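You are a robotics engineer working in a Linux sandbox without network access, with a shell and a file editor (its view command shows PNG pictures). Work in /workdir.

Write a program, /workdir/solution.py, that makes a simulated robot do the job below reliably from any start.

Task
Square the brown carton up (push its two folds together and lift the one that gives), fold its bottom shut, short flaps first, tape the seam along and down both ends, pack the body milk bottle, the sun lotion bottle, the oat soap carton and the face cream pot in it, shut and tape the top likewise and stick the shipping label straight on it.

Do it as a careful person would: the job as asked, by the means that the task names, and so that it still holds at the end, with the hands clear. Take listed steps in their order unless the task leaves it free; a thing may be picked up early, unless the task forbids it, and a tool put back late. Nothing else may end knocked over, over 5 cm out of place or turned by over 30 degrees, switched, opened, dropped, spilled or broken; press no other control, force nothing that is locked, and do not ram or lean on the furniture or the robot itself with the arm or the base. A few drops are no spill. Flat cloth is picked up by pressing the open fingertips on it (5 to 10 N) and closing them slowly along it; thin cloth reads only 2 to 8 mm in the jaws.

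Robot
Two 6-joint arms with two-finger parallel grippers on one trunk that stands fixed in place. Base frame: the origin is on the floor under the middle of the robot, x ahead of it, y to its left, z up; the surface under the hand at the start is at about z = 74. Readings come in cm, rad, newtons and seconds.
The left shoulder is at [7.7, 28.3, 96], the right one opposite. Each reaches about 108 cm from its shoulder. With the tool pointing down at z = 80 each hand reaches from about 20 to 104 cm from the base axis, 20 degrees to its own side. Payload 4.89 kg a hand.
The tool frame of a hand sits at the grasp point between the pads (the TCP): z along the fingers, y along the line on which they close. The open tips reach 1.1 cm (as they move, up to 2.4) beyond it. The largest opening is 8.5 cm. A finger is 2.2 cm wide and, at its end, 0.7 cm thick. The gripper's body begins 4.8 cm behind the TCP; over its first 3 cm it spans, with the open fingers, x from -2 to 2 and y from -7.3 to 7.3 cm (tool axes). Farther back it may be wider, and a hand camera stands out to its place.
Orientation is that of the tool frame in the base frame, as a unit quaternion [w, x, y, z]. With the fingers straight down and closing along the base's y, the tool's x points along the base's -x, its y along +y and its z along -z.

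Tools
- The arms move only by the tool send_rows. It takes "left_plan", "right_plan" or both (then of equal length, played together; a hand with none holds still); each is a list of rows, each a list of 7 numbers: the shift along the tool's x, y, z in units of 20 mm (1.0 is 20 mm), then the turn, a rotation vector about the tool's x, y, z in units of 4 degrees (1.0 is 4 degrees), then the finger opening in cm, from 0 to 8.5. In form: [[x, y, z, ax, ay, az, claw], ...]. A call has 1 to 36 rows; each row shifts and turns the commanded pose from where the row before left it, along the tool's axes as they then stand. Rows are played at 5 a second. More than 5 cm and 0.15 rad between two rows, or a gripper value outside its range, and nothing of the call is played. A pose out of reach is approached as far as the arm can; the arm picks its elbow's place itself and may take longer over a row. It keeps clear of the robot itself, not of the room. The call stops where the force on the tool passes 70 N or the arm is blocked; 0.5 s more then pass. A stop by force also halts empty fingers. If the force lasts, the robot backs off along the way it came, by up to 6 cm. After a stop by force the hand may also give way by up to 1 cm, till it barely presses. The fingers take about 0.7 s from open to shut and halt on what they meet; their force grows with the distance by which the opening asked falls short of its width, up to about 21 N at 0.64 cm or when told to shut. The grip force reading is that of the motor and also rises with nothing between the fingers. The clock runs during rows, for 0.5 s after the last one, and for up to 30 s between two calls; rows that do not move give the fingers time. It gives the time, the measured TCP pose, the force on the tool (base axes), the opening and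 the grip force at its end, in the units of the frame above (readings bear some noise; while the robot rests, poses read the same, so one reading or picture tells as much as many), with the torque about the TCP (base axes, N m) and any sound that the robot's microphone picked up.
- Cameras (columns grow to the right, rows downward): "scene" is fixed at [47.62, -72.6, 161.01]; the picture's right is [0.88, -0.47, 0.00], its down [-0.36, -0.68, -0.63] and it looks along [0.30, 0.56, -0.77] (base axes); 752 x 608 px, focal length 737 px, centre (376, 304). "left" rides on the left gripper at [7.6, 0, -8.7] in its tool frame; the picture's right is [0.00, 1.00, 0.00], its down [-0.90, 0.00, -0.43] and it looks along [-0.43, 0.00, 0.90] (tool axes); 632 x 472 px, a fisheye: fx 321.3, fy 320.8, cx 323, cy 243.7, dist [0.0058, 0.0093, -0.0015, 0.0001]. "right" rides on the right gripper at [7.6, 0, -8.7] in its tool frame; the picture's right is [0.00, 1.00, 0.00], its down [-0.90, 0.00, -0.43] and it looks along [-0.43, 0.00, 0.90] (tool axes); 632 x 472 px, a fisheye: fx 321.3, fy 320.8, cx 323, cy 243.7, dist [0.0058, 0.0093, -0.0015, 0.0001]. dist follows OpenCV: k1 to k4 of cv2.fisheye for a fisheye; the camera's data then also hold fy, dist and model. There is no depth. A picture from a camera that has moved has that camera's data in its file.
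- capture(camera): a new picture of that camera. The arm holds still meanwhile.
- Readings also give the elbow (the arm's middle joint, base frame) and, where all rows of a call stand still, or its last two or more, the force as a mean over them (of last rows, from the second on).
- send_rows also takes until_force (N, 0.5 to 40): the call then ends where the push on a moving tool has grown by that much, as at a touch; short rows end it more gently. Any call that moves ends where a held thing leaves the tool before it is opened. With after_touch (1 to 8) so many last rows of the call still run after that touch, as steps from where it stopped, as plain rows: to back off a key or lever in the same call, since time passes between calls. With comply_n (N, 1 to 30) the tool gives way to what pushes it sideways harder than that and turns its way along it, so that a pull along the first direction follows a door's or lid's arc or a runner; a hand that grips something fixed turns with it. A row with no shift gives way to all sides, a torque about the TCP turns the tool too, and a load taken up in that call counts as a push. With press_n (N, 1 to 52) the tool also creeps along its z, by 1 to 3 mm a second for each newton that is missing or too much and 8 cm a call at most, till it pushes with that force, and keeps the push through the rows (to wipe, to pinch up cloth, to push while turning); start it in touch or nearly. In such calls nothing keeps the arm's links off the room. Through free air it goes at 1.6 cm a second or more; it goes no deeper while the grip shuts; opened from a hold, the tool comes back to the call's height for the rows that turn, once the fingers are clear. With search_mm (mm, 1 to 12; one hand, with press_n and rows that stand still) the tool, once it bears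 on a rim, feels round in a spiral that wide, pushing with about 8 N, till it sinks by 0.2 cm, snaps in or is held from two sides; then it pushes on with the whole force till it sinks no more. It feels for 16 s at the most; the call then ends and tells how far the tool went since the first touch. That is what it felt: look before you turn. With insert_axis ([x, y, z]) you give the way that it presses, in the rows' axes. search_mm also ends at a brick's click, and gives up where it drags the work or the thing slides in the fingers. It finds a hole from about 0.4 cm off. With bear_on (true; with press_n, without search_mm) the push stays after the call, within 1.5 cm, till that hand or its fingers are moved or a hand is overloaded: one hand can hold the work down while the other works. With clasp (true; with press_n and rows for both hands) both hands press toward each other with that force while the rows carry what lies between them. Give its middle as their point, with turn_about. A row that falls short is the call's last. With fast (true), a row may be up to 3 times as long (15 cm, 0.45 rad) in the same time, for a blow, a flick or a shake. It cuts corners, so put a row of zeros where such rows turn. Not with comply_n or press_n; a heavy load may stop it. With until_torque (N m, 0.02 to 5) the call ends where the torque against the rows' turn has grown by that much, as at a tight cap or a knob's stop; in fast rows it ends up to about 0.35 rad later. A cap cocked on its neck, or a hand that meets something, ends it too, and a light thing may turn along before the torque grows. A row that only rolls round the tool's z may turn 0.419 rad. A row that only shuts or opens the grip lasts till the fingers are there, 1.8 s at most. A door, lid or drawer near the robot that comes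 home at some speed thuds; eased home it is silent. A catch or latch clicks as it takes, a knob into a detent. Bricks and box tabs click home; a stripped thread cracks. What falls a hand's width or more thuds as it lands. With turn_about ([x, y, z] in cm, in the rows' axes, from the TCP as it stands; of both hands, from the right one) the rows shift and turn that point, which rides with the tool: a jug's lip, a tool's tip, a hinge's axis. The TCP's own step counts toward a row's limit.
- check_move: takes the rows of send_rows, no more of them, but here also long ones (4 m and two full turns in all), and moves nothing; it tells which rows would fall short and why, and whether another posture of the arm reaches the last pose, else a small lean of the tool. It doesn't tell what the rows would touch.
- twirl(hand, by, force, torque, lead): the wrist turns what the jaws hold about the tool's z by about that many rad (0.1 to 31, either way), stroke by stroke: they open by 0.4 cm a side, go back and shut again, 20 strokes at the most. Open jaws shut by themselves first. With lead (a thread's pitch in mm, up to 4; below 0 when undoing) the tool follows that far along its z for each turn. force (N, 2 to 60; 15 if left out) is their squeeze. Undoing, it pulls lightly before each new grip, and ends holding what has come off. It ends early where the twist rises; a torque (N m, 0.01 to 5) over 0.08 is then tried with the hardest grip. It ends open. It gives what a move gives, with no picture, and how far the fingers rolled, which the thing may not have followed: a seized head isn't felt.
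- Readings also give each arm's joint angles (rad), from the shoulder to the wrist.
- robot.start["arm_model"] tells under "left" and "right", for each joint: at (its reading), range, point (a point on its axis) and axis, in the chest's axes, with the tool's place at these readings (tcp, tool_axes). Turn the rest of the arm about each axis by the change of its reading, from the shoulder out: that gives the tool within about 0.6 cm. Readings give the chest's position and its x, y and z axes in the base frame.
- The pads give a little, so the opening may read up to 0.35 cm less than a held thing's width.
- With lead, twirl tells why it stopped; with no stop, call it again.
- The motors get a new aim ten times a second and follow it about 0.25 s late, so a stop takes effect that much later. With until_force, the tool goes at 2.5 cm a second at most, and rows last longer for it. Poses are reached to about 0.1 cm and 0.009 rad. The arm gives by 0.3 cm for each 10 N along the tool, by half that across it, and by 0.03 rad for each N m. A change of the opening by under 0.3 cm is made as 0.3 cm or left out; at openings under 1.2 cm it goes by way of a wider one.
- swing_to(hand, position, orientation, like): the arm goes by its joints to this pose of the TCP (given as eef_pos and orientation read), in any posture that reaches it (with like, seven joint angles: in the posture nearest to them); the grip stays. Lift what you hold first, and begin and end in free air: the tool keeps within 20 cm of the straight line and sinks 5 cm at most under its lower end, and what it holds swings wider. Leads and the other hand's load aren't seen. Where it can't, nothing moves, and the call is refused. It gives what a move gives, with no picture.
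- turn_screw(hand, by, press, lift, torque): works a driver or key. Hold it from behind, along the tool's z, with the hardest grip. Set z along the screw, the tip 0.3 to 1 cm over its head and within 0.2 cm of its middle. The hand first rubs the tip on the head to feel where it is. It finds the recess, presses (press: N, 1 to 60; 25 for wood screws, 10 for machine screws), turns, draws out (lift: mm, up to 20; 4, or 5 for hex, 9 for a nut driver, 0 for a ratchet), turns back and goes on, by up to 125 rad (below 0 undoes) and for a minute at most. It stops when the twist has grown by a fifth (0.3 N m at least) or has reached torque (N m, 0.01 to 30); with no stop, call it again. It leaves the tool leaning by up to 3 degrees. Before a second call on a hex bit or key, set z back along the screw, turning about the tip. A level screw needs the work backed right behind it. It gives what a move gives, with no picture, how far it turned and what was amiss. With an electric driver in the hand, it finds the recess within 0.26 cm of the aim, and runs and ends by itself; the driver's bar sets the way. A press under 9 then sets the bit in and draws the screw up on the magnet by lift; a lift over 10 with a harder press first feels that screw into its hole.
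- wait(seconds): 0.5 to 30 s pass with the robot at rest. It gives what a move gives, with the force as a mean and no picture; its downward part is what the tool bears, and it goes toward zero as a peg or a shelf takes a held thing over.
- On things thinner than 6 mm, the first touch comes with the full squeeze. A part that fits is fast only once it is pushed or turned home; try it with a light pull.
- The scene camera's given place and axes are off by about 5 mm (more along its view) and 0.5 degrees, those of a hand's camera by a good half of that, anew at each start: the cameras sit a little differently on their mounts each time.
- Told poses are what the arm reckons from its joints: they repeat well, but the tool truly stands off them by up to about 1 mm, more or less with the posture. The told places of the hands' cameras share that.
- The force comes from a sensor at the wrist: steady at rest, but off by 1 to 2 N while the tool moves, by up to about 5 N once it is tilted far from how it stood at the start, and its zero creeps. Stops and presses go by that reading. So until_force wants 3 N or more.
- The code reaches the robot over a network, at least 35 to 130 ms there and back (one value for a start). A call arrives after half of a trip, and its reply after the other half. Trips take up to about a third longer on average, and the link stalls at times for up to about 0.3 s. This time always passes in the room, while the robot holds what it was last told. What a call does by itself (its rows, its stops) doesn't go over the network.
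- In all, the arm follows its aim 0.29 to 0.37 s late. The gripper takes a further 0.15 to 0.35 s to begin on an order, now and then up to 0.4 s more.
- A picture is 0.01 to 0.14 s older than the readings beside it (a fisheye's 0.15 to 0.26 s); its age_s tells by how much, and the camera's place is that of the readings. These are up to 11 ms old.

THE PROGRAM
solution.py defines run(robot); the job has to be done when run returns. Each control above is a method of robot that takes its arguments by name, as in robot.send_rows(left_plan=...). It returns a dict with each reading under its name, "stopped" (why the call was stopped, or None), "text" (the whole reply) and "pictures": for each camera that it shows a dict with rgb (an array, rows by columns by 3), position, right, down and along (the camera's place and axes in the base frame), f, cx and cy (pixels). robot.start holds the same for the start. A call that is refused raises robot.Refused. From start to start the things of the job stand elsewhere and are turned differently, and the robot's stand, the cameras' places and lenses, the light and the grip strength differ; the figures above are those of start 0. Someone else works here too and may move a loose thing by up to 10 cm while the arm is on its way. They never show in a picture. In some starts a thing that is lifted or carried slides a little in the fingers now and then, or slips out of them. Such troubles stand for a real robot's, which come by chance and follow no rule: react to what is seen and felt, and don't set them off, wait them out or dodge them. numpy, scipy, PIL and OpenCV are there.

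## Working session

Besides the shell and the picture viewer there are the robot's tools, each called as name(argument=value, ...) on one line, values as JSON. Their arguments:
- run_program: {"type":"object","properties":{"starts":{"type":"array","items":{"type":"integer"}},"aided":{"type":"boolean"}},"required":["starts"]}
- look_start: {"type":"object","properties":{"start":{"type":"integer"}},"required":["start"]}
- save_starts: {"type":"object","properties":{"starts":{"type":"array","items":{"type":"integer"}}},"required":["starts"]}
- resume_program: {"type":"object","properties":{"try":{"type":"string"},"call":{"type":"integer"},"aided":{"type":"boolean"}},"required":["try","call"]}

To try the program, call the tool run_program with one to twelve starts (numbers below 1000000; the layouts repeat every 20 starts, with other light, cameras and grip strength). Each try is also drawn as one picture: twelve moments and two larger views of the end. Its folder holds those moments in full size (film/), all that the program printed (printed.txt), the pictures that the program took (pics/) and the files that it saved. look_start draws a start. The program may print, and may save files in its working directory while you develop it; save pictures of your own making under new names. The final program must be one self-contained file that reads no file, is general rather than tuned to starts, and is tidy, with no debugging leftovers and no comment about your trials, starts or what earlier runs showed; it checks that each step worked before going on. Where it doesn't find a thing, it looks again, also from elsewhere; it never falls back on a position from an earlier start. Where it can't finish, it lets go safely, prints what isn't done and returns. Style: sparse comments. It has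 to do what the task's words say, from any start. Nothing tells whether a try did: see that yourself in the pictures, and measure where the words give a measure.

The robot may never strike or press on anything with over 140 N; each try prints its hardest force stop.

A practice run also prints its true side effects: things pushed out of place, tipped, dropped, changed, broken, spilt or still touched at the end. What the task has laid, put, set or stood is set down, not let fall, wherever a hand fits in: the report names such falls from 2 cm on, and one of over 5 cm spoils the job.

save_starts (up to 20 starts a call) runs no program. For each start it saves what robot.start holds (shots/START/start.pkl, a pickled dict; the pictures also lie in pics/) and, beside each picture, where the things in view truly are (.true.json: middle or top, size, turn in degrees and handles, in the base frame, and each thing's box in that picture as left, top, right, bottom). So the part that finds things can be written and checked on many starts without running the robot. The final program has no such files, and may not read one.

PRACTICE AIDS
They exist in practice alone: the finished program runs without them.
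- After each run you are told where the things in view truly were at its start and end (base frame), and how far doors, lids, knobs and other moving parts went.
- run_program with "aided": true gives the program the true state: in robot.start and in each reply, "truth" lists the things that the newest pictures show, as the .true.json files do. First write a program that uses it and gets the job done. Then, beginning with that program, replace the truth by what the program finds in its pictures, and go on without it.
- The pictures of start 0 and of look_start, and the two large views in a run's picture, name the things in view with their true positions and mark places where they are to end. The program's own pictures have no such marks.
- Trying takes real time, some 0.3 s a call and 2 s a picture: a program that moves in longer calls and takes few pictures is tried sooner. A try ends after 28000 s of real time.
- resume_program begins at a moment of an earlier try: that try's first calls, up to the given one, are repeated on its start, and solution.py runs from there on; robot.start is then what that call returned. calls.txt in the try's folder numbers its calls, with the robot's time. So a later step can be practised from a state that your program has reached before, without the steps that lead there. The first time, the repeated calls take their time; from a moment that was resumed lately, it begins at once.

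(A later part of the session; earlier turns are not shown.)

```bash
cd /workdir; ls; wc -l src/*; cat dev/mounts.py; grep -n "def mount_error" -A75 src/*.py
```

```text
dev
pics
runs
shots
solution.py
src
src_041
src_048
start0
view
   84 src/a_head.py
  247 src/b_see.py
  174 src/c_arms.py
   65 src/d_plan.py
  759 src/e_job.py
 1329 total
import sys,glob,json,cv2
for f in sorted(glob.glob('/workdir/src/[ab]*.py')): exec(compile(open(f).read(),f,'exec'))
np.set_printoptions(precision=2, suppress=True, linewidth=200)
import pickle
def pic(f):
    j=json.load(open(f[:-4]+'.json')); j['rgb']=cv2.imread(f)[...,::-1]; return j
if __name__=='__main__':
    j=pic('runs/050_start216/pics/000_left.png'); print({k:v for k,v in j.items() if k!='rgb'})
    for d in ('050_start216','050_start219','050_start210','047_start12','047_start3','046_start9'):
        S=pickle.load(open('runs/%s/sees.pkl'%d,'rb'))
        print(d,[s[1] for s in S[0][3]])
src/b_see.py:115:def mount_error(view, position, axes):
src/b_see.py-116-    """How far a hand camera sits from its told place (tool axes), by the outline of the open fingertips."""
src/b_see.py-117-    outline = [((1.1, 4.9, 1.12), (1.1, 4.3, 1.12), Z), ((1.0, 4.25, 1.12), (-1.0, 4.25, 1.12), -Y),
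src/b_see.py-118-               ((-1.1, 4.25, 1.0), (-1.1, 4.25, -1.5), -Y)]
src/b_see.py-119-    sides = [np.vstack([(np.linspace(a, b, 12) + out * gap) * (1, s, 1) for a, b, out in outline for s in (1, -1)])
src/b_see.py-120-             for gap in (0.08, -0.08)]
src/b_see.py-121-
src/b_see.py-122-    def contrast(shifts):
src/b_see.py-123-        outer, inner = (view.at((side - shifts[:, None]) @ axes.T + position)[..., 0] for side in sides)
src/b_see.py-124-        return np.tanh(outer - inner).sum(axis=1)
src/b_see.py-125-
src/b_see.py-126-    tried = np.array(list(itertools.product(np.linspace(-0.8, 0.8, 21), repeat=3)))
src/b_see.py-127-    return best_of(lambda shift: contrast(shift[None])[0], tried[contrast(tried).argmax()], [0.06] * 3) - 0.24 * Z
src/b_see.py-128-
src/b_see.py-129-
src/b_see.py-130-def block(xs, ys, zs):
src/b_see.py-131-    return np.array(list(itertools.product(xs, ys, zs)), float)
src/b_see.py-132-
src/b_see.py-133-
src/b_see.py-134-def drum(radius, zs, x=0.0, y=0.0):
src/b_see.py-135-    return np.array([(x + radius * cosd(a), y + radius * sind(a), z) for a in range(0, 360, 15) for z in zs])
src/b_see.py-136-
src/b_see.py-137-
src/b_see.py-138-def sheet(xs, ys, z):
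src/b_see.py-139-    """A grid of points on a level rectangle."""
src/b_see.py-140-    return block(np.linspace(*xs, 12), np.linspace(*ys, 12), [z]).reshape(12, 12, 3)
src/b_see.py-141-
src/b_see.py-142-
src/b_see.py-143-# The dark marks tell a thing's two ends apart. A bottle's pose is that of its body, the gun's that of its hub.
src/b_see.py-144-Thing = collections.namedtuple("Thing", "looks solids width marks", defaults=[None])
src/b_see.py-145-BOTTLE = np.vstack([block((-4.3, 4.3), (-2.3, 2.3), (1.3, 2.1)), block((-4.5, 4.5), (-1.4, 1.4), (0.4, 3.0))])
src/b_see.py-146-CAP = sheet((5.0, 6.2), (-0.6, 0.6), 2.2)
src/b_see.py-147-SLOTS = np.vstack([sheet((-4.0, -3.0), (6 * side, 12 * side), 0.8) for side in (1, -1)])
src/b_see.py-148-THINGS = {
src/b_see.py-149-    "flat carton": Thing(["card"], [block((-18.5, 18.5), (-12.65, 12.65), (0, 0.8))], 25.3, SLOTS),
src/b_see.py-150-    "tray": Thing(["yellow green blue orange white"], [block((-14.5, 14.5), (-9.5, 9.5), (0, 1.8))], 19),
src/b_see.py-151-    "tape gun": Thing(["red"], [drum(3.7, [5.4]), block((-18.75, -6.3), (-3.55, -1.35), (1.3, 4.5))], 7.4),
src/b_see.py-152-    "label": Thing(["white"], [block((-5.7, 5.7), (-3.8, 3.8), [7.5])], 7.6, sheet((-4.6, -2.6), (-2, 2), 7.5)),
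src/b_see.py-153-    "body milk bottle": Thing(["white table", "white"], [BOTTLE], 4.6, CAP),
src/b_see.py-154-    "sun lotion bottle": Thing(["orange tape red"], [BOTTLE], 4.6, CAP),
src/b_see.py-155-    "oat soap carton": Thing(["green"], [block((-4, 4), (-2.75, 2.75), (0.4, 3.4))], 5.5),
src/b_see.py-156-    "face cream pot": Thing(["blue"], [drum(2.7, (3.2, 4.4))], 5.4),
src/b_see.py-157-}
src/b_see.py-158-
src/b_see.py-159-
src/b_see.py-160-def locate(views, name, centre, half, depth=math.inf):
src/b_see.py-161-    """Pose of a thing that lies round the centre, or None. Depth narrows the search along x."""
src/b_see.py-162-    thing = THINGS[name]
src/b_see.py-163-    height, reach = thing.solids[0][:, 2].max(), np.hypot(*np.vstack(thing.solids)[:, :2].T).max()
src/b_see.py-164-    best, best_share = None, 0.55
src/b_see.py-165-    for view, colours in itertools.product(views, thing.looks):
src/b_see.py-166-        seeds = Patch(view, spot(centre, height), half, colours, facing=Z).blobs(thing.width)
src/b_see.py-167-        for seed in seeds[abs(seeds[:, 0] - centre[0]) < depth][:4]:
src/b_see.py-168-            pose, share = fit([Patch(v, seed, 1.3 * reach + 2, colours) for v in views],
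src/b_see.py-169-                              lambda pose: [placed(points, pose) for points in thing.solids],
src/b_see.py-170-                              [(seed[0], seed[1], yaw) for yaw in range(-180, 180, 10)],
src/b_see.py-171-                              (thing.width / 8, thing.width / 8, 6))
src/b_see.py-172-            if share > best_share:
src/b_see.py-173-                best, best_share = pose, share
src/b_see.py-174-    if best is not None and thing.marks is not None:
src/b_see.py-175-        best = min((best, best + 180 * Z),
src/b_see.py-176-                   key=lambda pose: max(view.at(placed(thing.marks, pose))[..., 0].mean() for view in views))
src/b_see.py-177-    globals()["SHARE"] = best_share  # DEV
src/b_see.py-178-    return None if best is None else vec(best[0], best[1], wrap(best[2]))
src/b_see.py-179-
src/b_see.py-180-
src/b_see.py-181-def gun_axes(yaw, pitch, roll):
src/b_see.py-182-    return turn(Z, yaw) @ turn(Y, -pitch) @ turn(X, roll)
src/b_see.py-183-
src/b_see.py-184-
src/b_see.py-185-def locate_fallen_gun(views, centre, half, floors):
src/b_see.py-186-    """Place of the grip, yaw, pitch and roll of a tape gun that lies on any side, or None."""
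src/b_see.py-187-    handle, tape = block((-9, 3.45), (-1.1, 1.1), (-1.6, 1.6)), drum(5.25, (-2.5, 2.5), 9.75, 2.45)
src/b_see.py-188-
src/b_see.py-189-    def solids(values):
src/b_see.py-190-        axes = gun_axes(*values[3:])
```

```bash
cd /workdir; cat src/a_head.py src/b_see.py
```

```text
"""Sets up a flat carton, tapes its bottom, packs it, tapes its top and labels it.

Lengths are in cm and angles in degrees. A pose on the table is (x, y, yaw).
"""
import collections
import contextlib
import functools
import itertools
import math
import re

import cv2
import numpy as np
from scipy import ndimage, optimize, sparse
from scipy.sparse import csgraph
from scipy.spatial.transform import Rotation

X, Y, Z = np.eye(3)
HANDS = ("left", "right")
TABLE = 74.0
WIDE = 8.5


class Failed(Exception):
    """A step that cannot be finished."""


def expect(condition, complaint):
    if not condition:
        raise Failed(complaint)


def vec(*parts):
    return np.array(parts, float)


def norm(v):
    return float(np.linalg.norm(v))


def unit(v):
    return np.asarray(v, float) / norm(v)


def sind(angle):
    return math.sin(math.radians(angle))


def cosd(angle):
    return math.cos(math.radians(angle))


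def wrap(angle, period=360.0):
    return (angle + period / 2) % period - period / 2


def heading(yaw):
    return vec(cosd(yaw), sind(yaw), 0)


def bearing(v):
    return math.degrees(math.atan2(v[1], v[0]))


def spot(pose, height=0.0):
    return vec(pose[0], pose[1], TABLE + height)


def turn(axis, angle):
    x, y, z = unit(axis)
    K = np.array([[0, -z, y], [z, 0, -x], [-y, x, 0]])
    return np.eye(3) + sind(angle) * K + (1 - cosd(angle)) * K @ K


def placed(points, pose):
    """Points of a thing, measured from its spot on the table, in the base frame."""
    return np.asarray(points, float) @ turn(Z, pose[2]).T + spot(pose)


def frame(z, x):
    """Tool axes with the fingers along z and the camera's side toward x."""
    z = unit(z)
    y = unit(np.cross(z, x))
    return np.column_stack([np.cross(y, z), y, z])


# ---- Seeing: silhouettes of known shapes are fitted to the colours in the hand cameras' pictures.

COLOURS = {
    "table": [(0.0, 0.0), (0.02, -0.17)],
    "white": [(-0.04, 0.11), (-0.025, 0.07)],
    "card": [(0.16, -0.19), (0.25, -0.35)],
    "tape": [(0.39, -0.75)],
    "yellow": [(0.11, -0.65), (0.14, -0.95)],
    "green": [(-0.23, -0.2)],
    "blue": [(-0.4, 0.59), (-0.2, 0.4)],
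    "orange": [(0.47, -0.52), (0.42, -0.25)],
    "red": [(0.9, 0.0), (0.55, 0.12)],
}


def likeness(tone, names):
    """From 1 where the colour is one of the named to -1 where it is another; 0 where it is too dark to tell."""
    def distance(named):
        return np.min([np.hypot(tone[..., 1] - a, 0.6 * (tone[..., 2] - b)) for name, shades in COLOURS.items()
                       for a, b in shades if (name in names.split()) == named], axis=0)

    light, red, blue = np.moveaxis(tone, -1, 0)
    dark = np.clip((-0.75 + 0.35 * (blue > 0.05) - light) * 5, 0, 1) * (abs(red + 0.06) < 0.18) + (light < -2.0)
    return (np.tanh((distance(False) - distance(True)) * 20) * (1 - np.minimum(dark, 1))).astype(np.float32)


class View:
    """A hand camera's picture, as log brightness, redness and blueness against the table's colour."""

    def __init__(self, picture, shift=0.0, white=None):
        self.lens = picture
        self.eye = np.array(picture["position"], float) + shift
        self.axes = np.column_stack([picture[k] for k in ("right", "down", "along")])
        r, g, b = np.log(cv2.GaussianBlur(picture["rgb"].astype(np.float32), (0, 0), 0.7) + 2).transpose(2, 0, 1)
        tone = np.dstack([g, r - g, b - g])
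        if white is None:
            pale = tone[(g > np.percentile(g, 60)) & (abs(r - g - 0.07) < 0.2) & (abs(b - g + 0.22) < 0.25)]
            white = np.median(pale, axis=0)
            for _ in range(6):
                white = np.median(pale[np.abs(pale - white)[:, 1:].max(axis=1) < 0.05], axis=0)
        self.white = white
        self.tone = tone - white

    def pixels(self, points):
        x, y, z = np.moveaxis((points - self.eye) @ self.axes, -1, 0)
        r = np.hypot(x, y) + 1e-9
        angle = np.arctan2(r, z)
        scale = angle * np.polyval([*self.lens["dist"][::-1], 1.0], angle ** 2) / r
        return np.stack([self.lens["cx"] + self.lens["f"] * x * scale,
                         self.lens["cy"] + self.lens["fy"] * y * scale], -1).astype(np.float32)

    def at(self, points):
        """Colours at a grid of points in space; black outside the picture."""
        return cv2.remap(self.tone, self.pixels(points), None, cv2.INTER_LINEAR, borderValue=(-4, 0, 0))


class Patch:
    """A square window round a point, facing the camera unless told otherwise, scored by colour."""

    def __init__(self, view, centre, half, colours, cells=180, facing=None, parts=slice(None)):
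        self.eye, self.centre, self.half, self.fine, self.parts = view.eye, centre, half, cells / (2 * half), parts
        self.axes = frame(centre - view.eye if facing is None else -facing, view.axes[:, 0])
        steps = np.arange(cells) / self.fine - half
        self.grid = centre + np.dstack(np.meshgrid(steps, steps)) @ self.axes[:, :2].T
        self.score = likeness(view.at(self.grid), colours)
        if facing is None:
            self.score[ndimage.binary_fill_holes(self.score > 0.3)] = 1  # covers print and glints

    def silhouette(self, solids):
        mask = np.zeros(self.score.shape, np.uint8)
        middle = (self.centre - self.eye) @ self.axes
        for points in solids[self.parts]:
            rays = (points - self.eye) @ self.axes
            flat = rays[:, :2] * middle[2] / np.maximum(rays[:, 2:], 1.0) - middle[:2] + self.half
            cv2.fillConvexPoly(mask, cv2.convexHull((flat * self.fine * 16).round().astype(np.int32)), 1, shift=4)
        return mask

    def blobs(self, size):
        """Middles of the matching blobs of about that width, the best first."""
        found = np.maximum(self.score, 0)
        near, round_it = (cv2.GaussianBlur(found, (0, 0), size * self.fine * k) for k in (0.3, 0.8))
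        standing_out = near - 0.8 * round_it
        peaks = (standing_out == ndimage.maximum_filter(standing_out, int(size * self.fine))) & (standing_out > 0.1)
        return self.grid[peaks][np.argsort(-standing_out[peaks])]


def best_of(value, start, steps):
    """The nearest maximum of a function."""
    x = np.array(start, float)
    for scale in (1.0, 0.4):
        x = optimize.minimize(lambda p: -value(p), x, method="Nelder-Mead", options=dict(
            initial_simplex=np.vstack([x, x + np.diag(steps) * scale]), xatol=0.02, fatol=1e9, maxfev=70 * len(x))).x
    return x


def fit(patches, solids, starts, steps, doubt=lambda values: 0.0):
    """Values for which the solids' silhouettes cover the colours best, and the share of them that agrees."""
    def value(values):
        shape = solids(values)
        return sum(cv2.sumElems(p.score * p.silhouette(shape))[0] / p.fine ** 2 for p in patches) - doubt(values)

    values = best_of(value, max(starts, key=value), steps)
    right = wrong = unseen = 0
    for patch in patches:
        inside = patch.silhouette(solids(values)) > 0
        ring = (ndimage.distance_transform_edt(~inside) < 0.2 * math.sqrt(inside.sum())) & ~inside
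        right += (patch.score[inside] > 0.3).sum()
        wrong += (patch.score[inside] < -0.3).sum() + (patch.score[ring] > 0.3).sum()
        unseen += (abs(patch.score[inside]) <= 0.3).sum()
    return values, right / max(right + wrong + 0.3 * unseen, 1)


def mount_error(view, position, axes):
    """How far a hand camera sits from its told place (tool axes), by the outline of the open fingertips."""
    outline = [((1.1, 4.9, 1.12), (1.1, 4.3, 1.12), Z), ((1.0, 4.25, 1.12), (-1.0, 4.25, 1.12), -Y),
               ((-1.1, 4.25, 1.0), (-1.1, 4.25, -1.5), -Y)]
    sides = [np.vstack([(np.linspace(a, b, 12) + out * gap) * (1, s, 1) for a, b, out in outline for s in (1, -1)])
             for gap in (0.08, -0.08)]

    def contrast(shifts):
        outer, inner = (view.at((side - shifts[:, None]) @ axes.T + position)[..., 0] for side in sides)
        return np.tanh(outer - inner).sum(axis=1)

    tried = np.array(list(itertools.product(np.linspace(-0.8, 0.8, 21), repeat=3)))
    return best_of(lambda shift: contrast(shift[None])[0], tried[contrast(tried).argmax()], [0.06] * 3) - 0.24 * Z


def block(xs, ys, zs):
    return np.array(list(itertools.product(xs, ys, zs)), float)


def drum(radius, zs, x=0.0, y=0.0):
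    return np.array([(x + radius * cosd(a), y + radius * sind(a), z) for a in range(0, 360, 15) for z in zs])


def sheet(xs, ys, z):
    """A grid of points on a level rectangle."""
    return block(np.linspace(*xs, 12), np.linspace(*ys, 12), [z]).reshape(12, 12, 3)


# The dark marks tell a thing's two ends apart. A bottle's pose is that of its body, the gun's that of its hub.
Thing = collections.namedtuple("Thing", "looks solids width marks", defaults=[None])
BOTTLE = np.vstack([block((-4.3, 4.3), (-2.3, 2.3), (1.3, 2.1)), block((-4.5, 4.5), (-1.4, 1.4), (0.4, 3.0))])
CAP = sheet((5.0, 6.2), (-0.6, 0.6), 2.2)
SLOTS = np.vstack([sheet((-4.0, -3.0), (6 * side, 12 * side), 0.8) for side in (1, -1)])
THINGS = {
    "flat carton": Thing(["card"], [block((-18.5, 18.5), (-12.65, 12.65), (0, 0.8))], 25.3, SLOTS),
    "tray": Thing(["yellow green blue orange white"], [block((-14.5, 14.5), (-9.5, 9.5), (0, 1.8))], 19),
    "tape gun": Thing(["red"], [drum(3.7, [5.4]), block((-18.75, -6.3), (-3.55, -1.35), (1.3, 4.5))], 7.4),
    "label": Thing(["white"], [block((-5.7, 5.7), (-3.8, 3.8), [7.5])], 7.6, sheet((-4.6, -2.6), (-2, 2), 7.5)),
    "body milk bottle": Thing(["white table", "white"], [BOTTLE], 4.6, CAP),
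    "sun lotion bottle": Thing(["orange tape red"], [BOTTLE], 4.6, CAP),
    "oat soap carton": Thing(["green"], [block((-4, 4), (-2.75, 2.75), (0.4, 3.4))], 5.5),
    "face cream pot": Thing(["blue"], [drum(2.7, (3.2, 4.4))], 5.4),
}


def locate(views, name, centre, half, depth=math.inf):
    """Pose of a thing that lies round the centre, or None. Depth narrows the search along x."""
    thing = THINGS[name]
    height, reach = thing.solids[0][:, 2].max(), np.hypot(*np.vstack(thing.solids)[:, :2].T).max()
    best, best_share = None, 0.55
    for view, colours in itertools.product(views, thing.looks):
        seeds = Patch(view, spot(centre, height), half, colours, facing=Z).blobs(thing.width)
        for seed in seeds[abs(seeds[:, 0] - centre[0]) < depth][:4]:
            pose, share = fit([Patch(v, seed, 1.3 * reach + 2, colours) for v in views],
                              lambda pose: [placed(points, pose) for points in thing.solids],
                              [(seed[0], seed[1], yaw) for yaw in range(-180, 180, 10)],
                              (thing.width / 8, thing.width / 8, 6))
            if share > best_share:
                best, best_share = pose, share
    if best is not None and thing.marks is not None:
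        best = min((best, best + 180 * Z),
                   key=lambda pose: max(view.at(placed(thing.marks, pose))[..., 0].mean() for view in views))
    globals()["SHARE"] = best_share  # DEV
    return None if best is None else vec(best[0], best[1], wrap(best[2]))


def gun_axes(yaw, pitch, roll):
    return turn(Z, yaw) @ turn(Y, -pitch) @ turn(X, roll)


def locate_fallen_gun(views, centre, half, floors):
    """Place of the grip, yaw, pitch and roll of a tape gun that lies on any side, or None."""
    handle, tape = block((-9, 3.45), (-1.1, 1.1), (-1.6, 1.6)), drum(5.25, (-2.5, 2.5), 9.75, 2.45)

    def solids(values):
        axes = gun_axes(*values[3:])
        uncovered = tape if axes[2, 2] > -0.5 else tape[tape[:, 1] > 3.7]
        return [points @ axes.T + values[:3] for points in (handle, uncovered)]

    found = [(None, 0.45)]
    for view, floor in itertools.product(views, floors):
        for seed in Patch(view, spot(centre, floor + 3), half, "red", facing=Z).blobs(4)[:2]:
            patches = [Patch(v, seed, 22, colours, 120, parts=slice(count))
                       for v in views for count, colours in ((1, "red"), (2, "red tape orange"))]
            for rise, pitch, roll in ((0, 0, 0), (0, 0, 180), (1.3, 20, -90), (-0.8, 7, 90)):
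                starts = [vec(*(seed + along * heading(yaw) + rise * Z), yaw, pitch, roll)
                          for along in (0, 3, 6) for yaw in range(-180, 180, 15)]
                found.append(fit(patches, solids, starts, (0.6, 0.6, 0.6, 5, 4, 6),
                                 lambda v: norm((v - starts[0]) * (0, 0, 1, 0, 0.15, 0.2)) ** 2))
    return max(found, key=lambda pair: pair[1])[0]


def table_edge(views):
    """How far ahead the table begins."""
    xs = np.arange(30.0, 70.0, 0.25)
    steps = 0.0
    for view in views:
        tone = view.at(block(xs, np.arange(-20.0, 21.0), [TABLE]).reshape(len(xs), -1, 3))
        floor = (abs(tone[..., 1] - 0.02) < 0.07) & (tone[..., 2] < -0.09) & (tone[..., 0] > -2.0)
        table = (abs(tone[..., 1]) < 0.07) & (tone[..., 2] > -0.09) & (tone[..., 0] > -0.7)
        steps = steps + np.cumsum((floor * 1.0 - table).mean(axis=1))
    return float(xs[np.argmax(steps)])


# The carton's own axes are x along its seam and z up. Its flaps' angles count from upright, inward.
HALF_LENGTH, HALF_WIDTH, WALL, FLAP, CARD = 11.35, 7.85, 10.1, 7.6, 0.35
GUN_ROLL = (-10.55, 5.9)


def tube(shear):
    """The squared carton as it lies on its side."""
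    height = 2 * CARD + math.sqrt(max(15 ** 2 - shear ** 2, 0))
    foot = block((-HALF_LENGTH, HALF_LENGTH), (-FLAP - WALL / 2, FLAP + WALL / 2), [0])
    return [np.vstack([foot - X * shear / 2, foot + vec(shear / 2, 0, height)])]


def on_end():
    return [block((-WALL / 2 - 0.2, WALL / 2 + FLAP), (-HALF_WIDTH, HALF_WIDTH), (0, 2 * HALF_LENGTH))]


def standing(rim, *angles):
    solids = [block((-HALF_LENGTH, HALF_LENGTH), (-HALF_WIDTH, HALF_WIDTH), (0, rim))]
    flaps = [(out, HALF_LENGTH, 7.1, rim - 0.3) for out in (X, -X)] + [(out, HALF_WIDTH, 11, rim) for out in (Y, -Y)]
    for (out, half, width, height), angle in zip(flaps, angles):
        hinge, along = out * (half - CARD / 2) + Z * height, (X + Y - abs(out)) * width
        tip = hinge + FLAP * (Z * cosd(angle) - out * sind(angle))
        solids.append(np.array([hinge + along, hinge - along, tip + along, tip - along]))
    return solids


def share_of(views, points, colours):
    """How much of a grid of points has these colours, in the view that shows most of it."""
    return max(float((likeness(view.at(points), colours) > 0.3).mean()) for view in views)
```

```bash
cd /workdir; cat src/c_arms.py src/d_plan.py
```

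```text
# ---- Moving. A hand's pose is (position, tool axes, opening); None keeps a part as it is.

def down(yaw=0.0):
    """Fingers straight down; at yaw 0 the camera is on the robot's side."""
    return frame(-Z, -heading(yaw))


def leaning(out, lean):
    """The camera is on the side `out`, and the wrist leans that way."""
    return frame(-Z * cosd(lean) - out * sind(lean), out)


def tips_at(point, axes, gap, x=0.0, y=0.0):
    """The pose that brings a place on the fingertips' end plane to the point."""
    reach = np.interp(gap, [0, 2, 4, 6, 7.5, 8.5], [2.45, 2.42, 2.22, 1.87, 1.47, 1.12])
    return point - axes @ vec(x, y, reach), axes, gap


def touching(point, normal, axes, gap):
    """The pose in which the fingertips just touch a surface at the point."""
    return tips_at(point + normal * (1.1 * abs(normal @ axes[:, 0]) + (gap / 2 + 0.7) * abs(normal @ axes[:, 1])),
                   axes, gap)


def shifted(pose, by):
    return pose[0] + by, pose[1], pose[2]


def opened(pose, gap):
    return pose[0], pose[1], gap


def rotvec(start, end):
    return Rotation.from_matrix(start.T @ end).as_rotvec()


def halfway(hand, start, end):
    """Tool axes midway, going round the way that the wrist's range allows."""
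    middle = -45 if hand == "left" else 45
    spin = wrap(bearing(-end[:, 0]) - middle) - wrap(bearing(-start[:, 0]) - middle)
    return turn(Z, spin / 2) @ start @ Rotation.from_rotvec(rotvec(start, turn(Z, -spin) @ end) / 2).as_matrix()


class Arms:
    """Both arms with their cameras, moved by poses in the base frame."""

    def __init__(self, robot):
        self.robot, self.state = robot, robot.start
        self.aim = {hand: (*self.measured(hand), WIDE) for hand in HANDS}
        self.holding, self.mount, self.white = set(), {}, {}

    def read(self, hand, what):
        return np.array(self.state[f"{hand}_{what}"], float)

    def measured(self, hand):
        w, x, y, z = self.read(hand, "orientation")
        return self.read(hand, "eef_pos"), Rotation.from_quat([x, y, z, w]).as_matrix()

    def force(self, hand):
        return self.read(hand, "mean force" if f"{hand}_mean force" in self.state else "contact_force")

    def calibrate(self):
        for hand in HANDS:
            view = View(self.state["pictures"][hand])
            self.white[hand], self.mount[hand] = view.white, mount_error(view, *self.measured(hand))
        return [self.view(hand, self.state) for hand in HANDS]

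    def view(self, hand, reply):
        return View(reply["pictures"][hand], self.measured(hand)[1] @ self.mount[hand], self.white[hand])

    def look(self, *hands):
        self.wait()
        for hand in hands:
            if norm(self.force(hand)) < 6:
                self.settle(hand)
        return [self.view(hand, self.robot.capture(camera=hand)) for hand in hands]

    def wait(self, seconds=0.5):
        self.state = self.robot.wait(seconds=seconds)

    def settle(self, hand, pressing=False):
        """Takes the aim from the readings; a hand that presses stands short of its aim."""
        position, axes = self.measured(hand)
        force = self.force(hand)
        self.aim[hand] = (position - force / 25 * (pressing and norm(force) > 6), axes, self.aim[hand][2])

    def split(self, paths, step):
        """Per hand the poses, one to a row, that lead along its path. A hand that holds something stays shut."""
        poses = {hand: [self.aim[hand]] for hand in paths}
        for goals in zip(*paths.values()):
            legs = {}
            for hand, goal in zip(paths, goals):
                start = poses[hand][-1]
                position, axes, gap = (old if new is None else new for old, new in zip(start, goal))
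                legs[hand] = (start, position - start[0], rotvec(start[1], axes), gap * (hand not in self.holding))
            count = max(1, *(math.ceil(max(norm(way) / step, norm(spin) / 0.12) - 1e-3)
                             for _, way, spin, _ in legs.values()))
            for hand, (start, way, spin, gap) in legs.items():
                poses[hand] += [(start[0] + way * t, start[1] @ Rotation.from_rotvec(spin * t).as_matrix(), gap)
                                for t in np.arange(1, count + 1) / count]
        return {hand: poses[hand][1:] for hand in paths}

    def move(self, paths, step=3.0, **options):
        """Takes each hand along its poses, in step with the other. False if a touch ended the move early."""
        for _ in range(12):
            poses = self.split(paths, step)
            total = len(next(iter(poses.values())))
            count = math.ceil(total / math.ceil(total / 36))
            plans = {f"{hand}_plan": [[*map(float, a[1].T @ (b[0] - a[0]) / 2),
                                       *map(float, np.degrees(rotvec(a[1], b[1])) / 4), float(b[2])]
                                      for a, b in zip([self.aim[hand], *poses[hand]], poses[hand][:count])]
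                     for hand in poses}
            self.state = self.robot.send_rows(**plans, **options)
            stop = self.state["stopped"] or ""
            row = re.search(r"row (\d+)", stop)
            count = min(count, int(row.group(1))) if row else count
            for hand in poses:
                self.aim[hand] = poses[hand][count - 1]
                if any(key.startswith(f"{hand} hand out of reach") for key in self.state):
                    self.settle(hand)
            if "left the tool" in stop:
                # The end of a mere press is told so too. Either way both hands have gone slack.
                poses = {hand: poses.get(hand, [self.aim[hand]] * total) for hand in HANDS}
                count -= 1
                for hand in HANDS:
                    self.settle(hand)
                for hand in list(self.holding):
                    self.check_hold(hand)
            elif stop:
                for hand in poses:
                    self.settle(hand, pressing=True)
                expect("as much as was asked" in stop, stop)
                return False
            if count == total:
                return True
            paths = {hand: poses[hand][count:] for hand in poses}
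        raise Failed("the arm keeps stopping")

    def one(self, hand, *poses, **options):
        return self.move({hand: poses}, **options)

    def both(self, *pairs, **options):
        return self.move(dict(zip(HANDS, zip(*pairs))), **options)

    def travel(self, height, **goals):
        """Up to that height over the table at least, across, and down to the goals."""
        paths = {}
        for hand, goal in goals.items():
            start = self.aim[hand]
            first, last = (pose[0] + Z * max(0.0, TABLE + height - pose[0][2]) for pose in (start, goal))
            paths[hand] = [(first, None, None), ((first + last) / 2, halfway(hand, start[1], goal[1]), goal[2]),
                           (last, goal[1], None), goal]
        self.move(paths, step=4.0)

    def grip(self, hand, gap):
        self.one(hand, (None, None, gap), (None, None, gap))

    def grasp(self, hand, width, within=0.6):
        self.grip(hand, 0.0)
        self.wait()
        expect(abs(self.read(hand, "finger_gap") - width) < within, "the fingers missed their hold")
        self.holding.add(hand)

    def check_hold(self, hand):
        self.wait()
        if self.read(hand, "finger_gap") < 1.0:
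            self.holding.discard(hand)
            raise Failed("the thing slipped out of the fingers")

    def release(self, hand, gap):
        self.holding.discard(hand)
        self.grip(hand, gap)


# ---- Making room: things are slid to where the fingers fit beside them.

def room_round(solids, far=139):
    """A function that tells how far points on the table are from the solids and from a line across the table."""
    blocked = np.zeros((280, 400), np.uint8)
    for points in solids:
        cv2.fillConvexPoly(blocked, cv2.convexHull((2 * points[:, 1::-1] + (200, 0)).round().astype(np.int32)), 1)
    blocked[round(2 * far):] = 1
    distance = (ndimage.distance_transform_edt(1 - blocked) - ndimage.distance_transform_edt(blocked)) / 2
    return lambda xs, ys: distance[np.clip(np.rint(2 * xs), 0, 279).astype(int),
                                   np.clip(np.rint(2 * ys) + 200, 0, 399).astype(int)]


def kit(seen):
    """The solids of the tray and the tape gun."""
    gun = [THINGS["tape gun"].solids[1], np.vstack([drum(5.4, [0]), drum(1.5, [0], -GUN_ROLL[0], -GUN_ROLL[1])])]
    return [placed(THINGS["tray"].solids[0], seen["tray"]), *(placed(points, seen["tape gun"]) for points in gun)]


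def outline(xs, ys):
    corners = block(xs, ys, [0])[[0, 1, 3, 2]]
    return np.vstack([np.linspace(a, b, math.ceil(norm(b - a) / 2), endpoint=False)
                      for a, b in zip(corners, np.roll(corners, 1, axis=0))])


def slide_route(flat, room, edge):
    """The cheapest way to a pose in which the carton can be squared; empty if it lies well already."""
    yaw = wrap(flat[2] + 90) - 90
    spans = (np.arange(-32, 17), np.arange(-18, 19),
             5 * np.arange(round(min(0, -90 - yaw) / 5) - 4, round(max(0, -90 - yaw) / 5) + 5))
    poses = np.stack(np.meshgrid(*spans, indexing="ij"), -1) + vec(flat[0], flat[1], yaw)
    xs, ys, yaws = np.moveaxis(poses, -1, 0)
    start = tuple(int(np.argmin(abs(span))) for span in spans)

    def clearance(points):
        turned = [points @ turn(Z, angle).T for angle in yaws[0, 0]]
        return np.dstack([room(xs[..., :1] + p[:, 0], ys[..., :1] + p[:, 1]).min(axis=2) for p in turned])

    body = clearance(outline((-18.5, 18.5), (-12.65, 12.65)))
    hands = clearance(np.vstack([outline((-22.2, -18.5), (-3.7, 3.7)), outline((18.5, 25), (-2.2, 2.2))]))
    nearest = max(53, edge + 10)

    def unfit(spare):
        lacks = (20 * (spare - hands), 10 * (spare - body), 10 * (nearest + spare - xs),
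                 4 * (xs + spare - min(edge + 27, 76)), 3 * (abs(yaws + 90) + 5 * spare - 15))
        return sum(np.maximum(lack, 0) for lack in lacks)

    toll = 1 + 4 * np.maximum(2 - body, 0) ** 2 + 20 * np.maximum(nearest - 3 - xs, 0)
    nodes = np.arange(toll.size).reshape(toll.shape)
    links = []
    for way in list(itertools.product((-1, 0, 1), repeat=3))[:13]:
        a, b = (tuple(slice(max(0, s * w), n + min(0, s * w)) for w, n in zip(way, toll.shape)) for s in (1, -1))
        links.append([part.ravel() for part in ((toll[a] + toll[b]) * norm(vec(*way) * (1, 1, 1.5)) / 8,
                                                nodes[a], nodes[b])])
    costs, rows, columns = (np.concatenate(part) for part in zip(*links))
    cost, before = csgraph.dijkstra(sparse.csr_matrix((costs, (rows, columns)), shape=(toll.size,) * 2),
                                    directed=False, indices=nodes[start], return_predecessors=True)
    route = [int(np.argmin(cost + unfit(1.2).ravel()))]
    if unfit(0.0)[start] <= unfit(0.0).flat[route[0]] + 3:
        return []
    while before[route[-1]] >= 0:
        route.append(before[route[-1]])
    return list(poses.reshape(-1, 3)[route[::-1]])
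```

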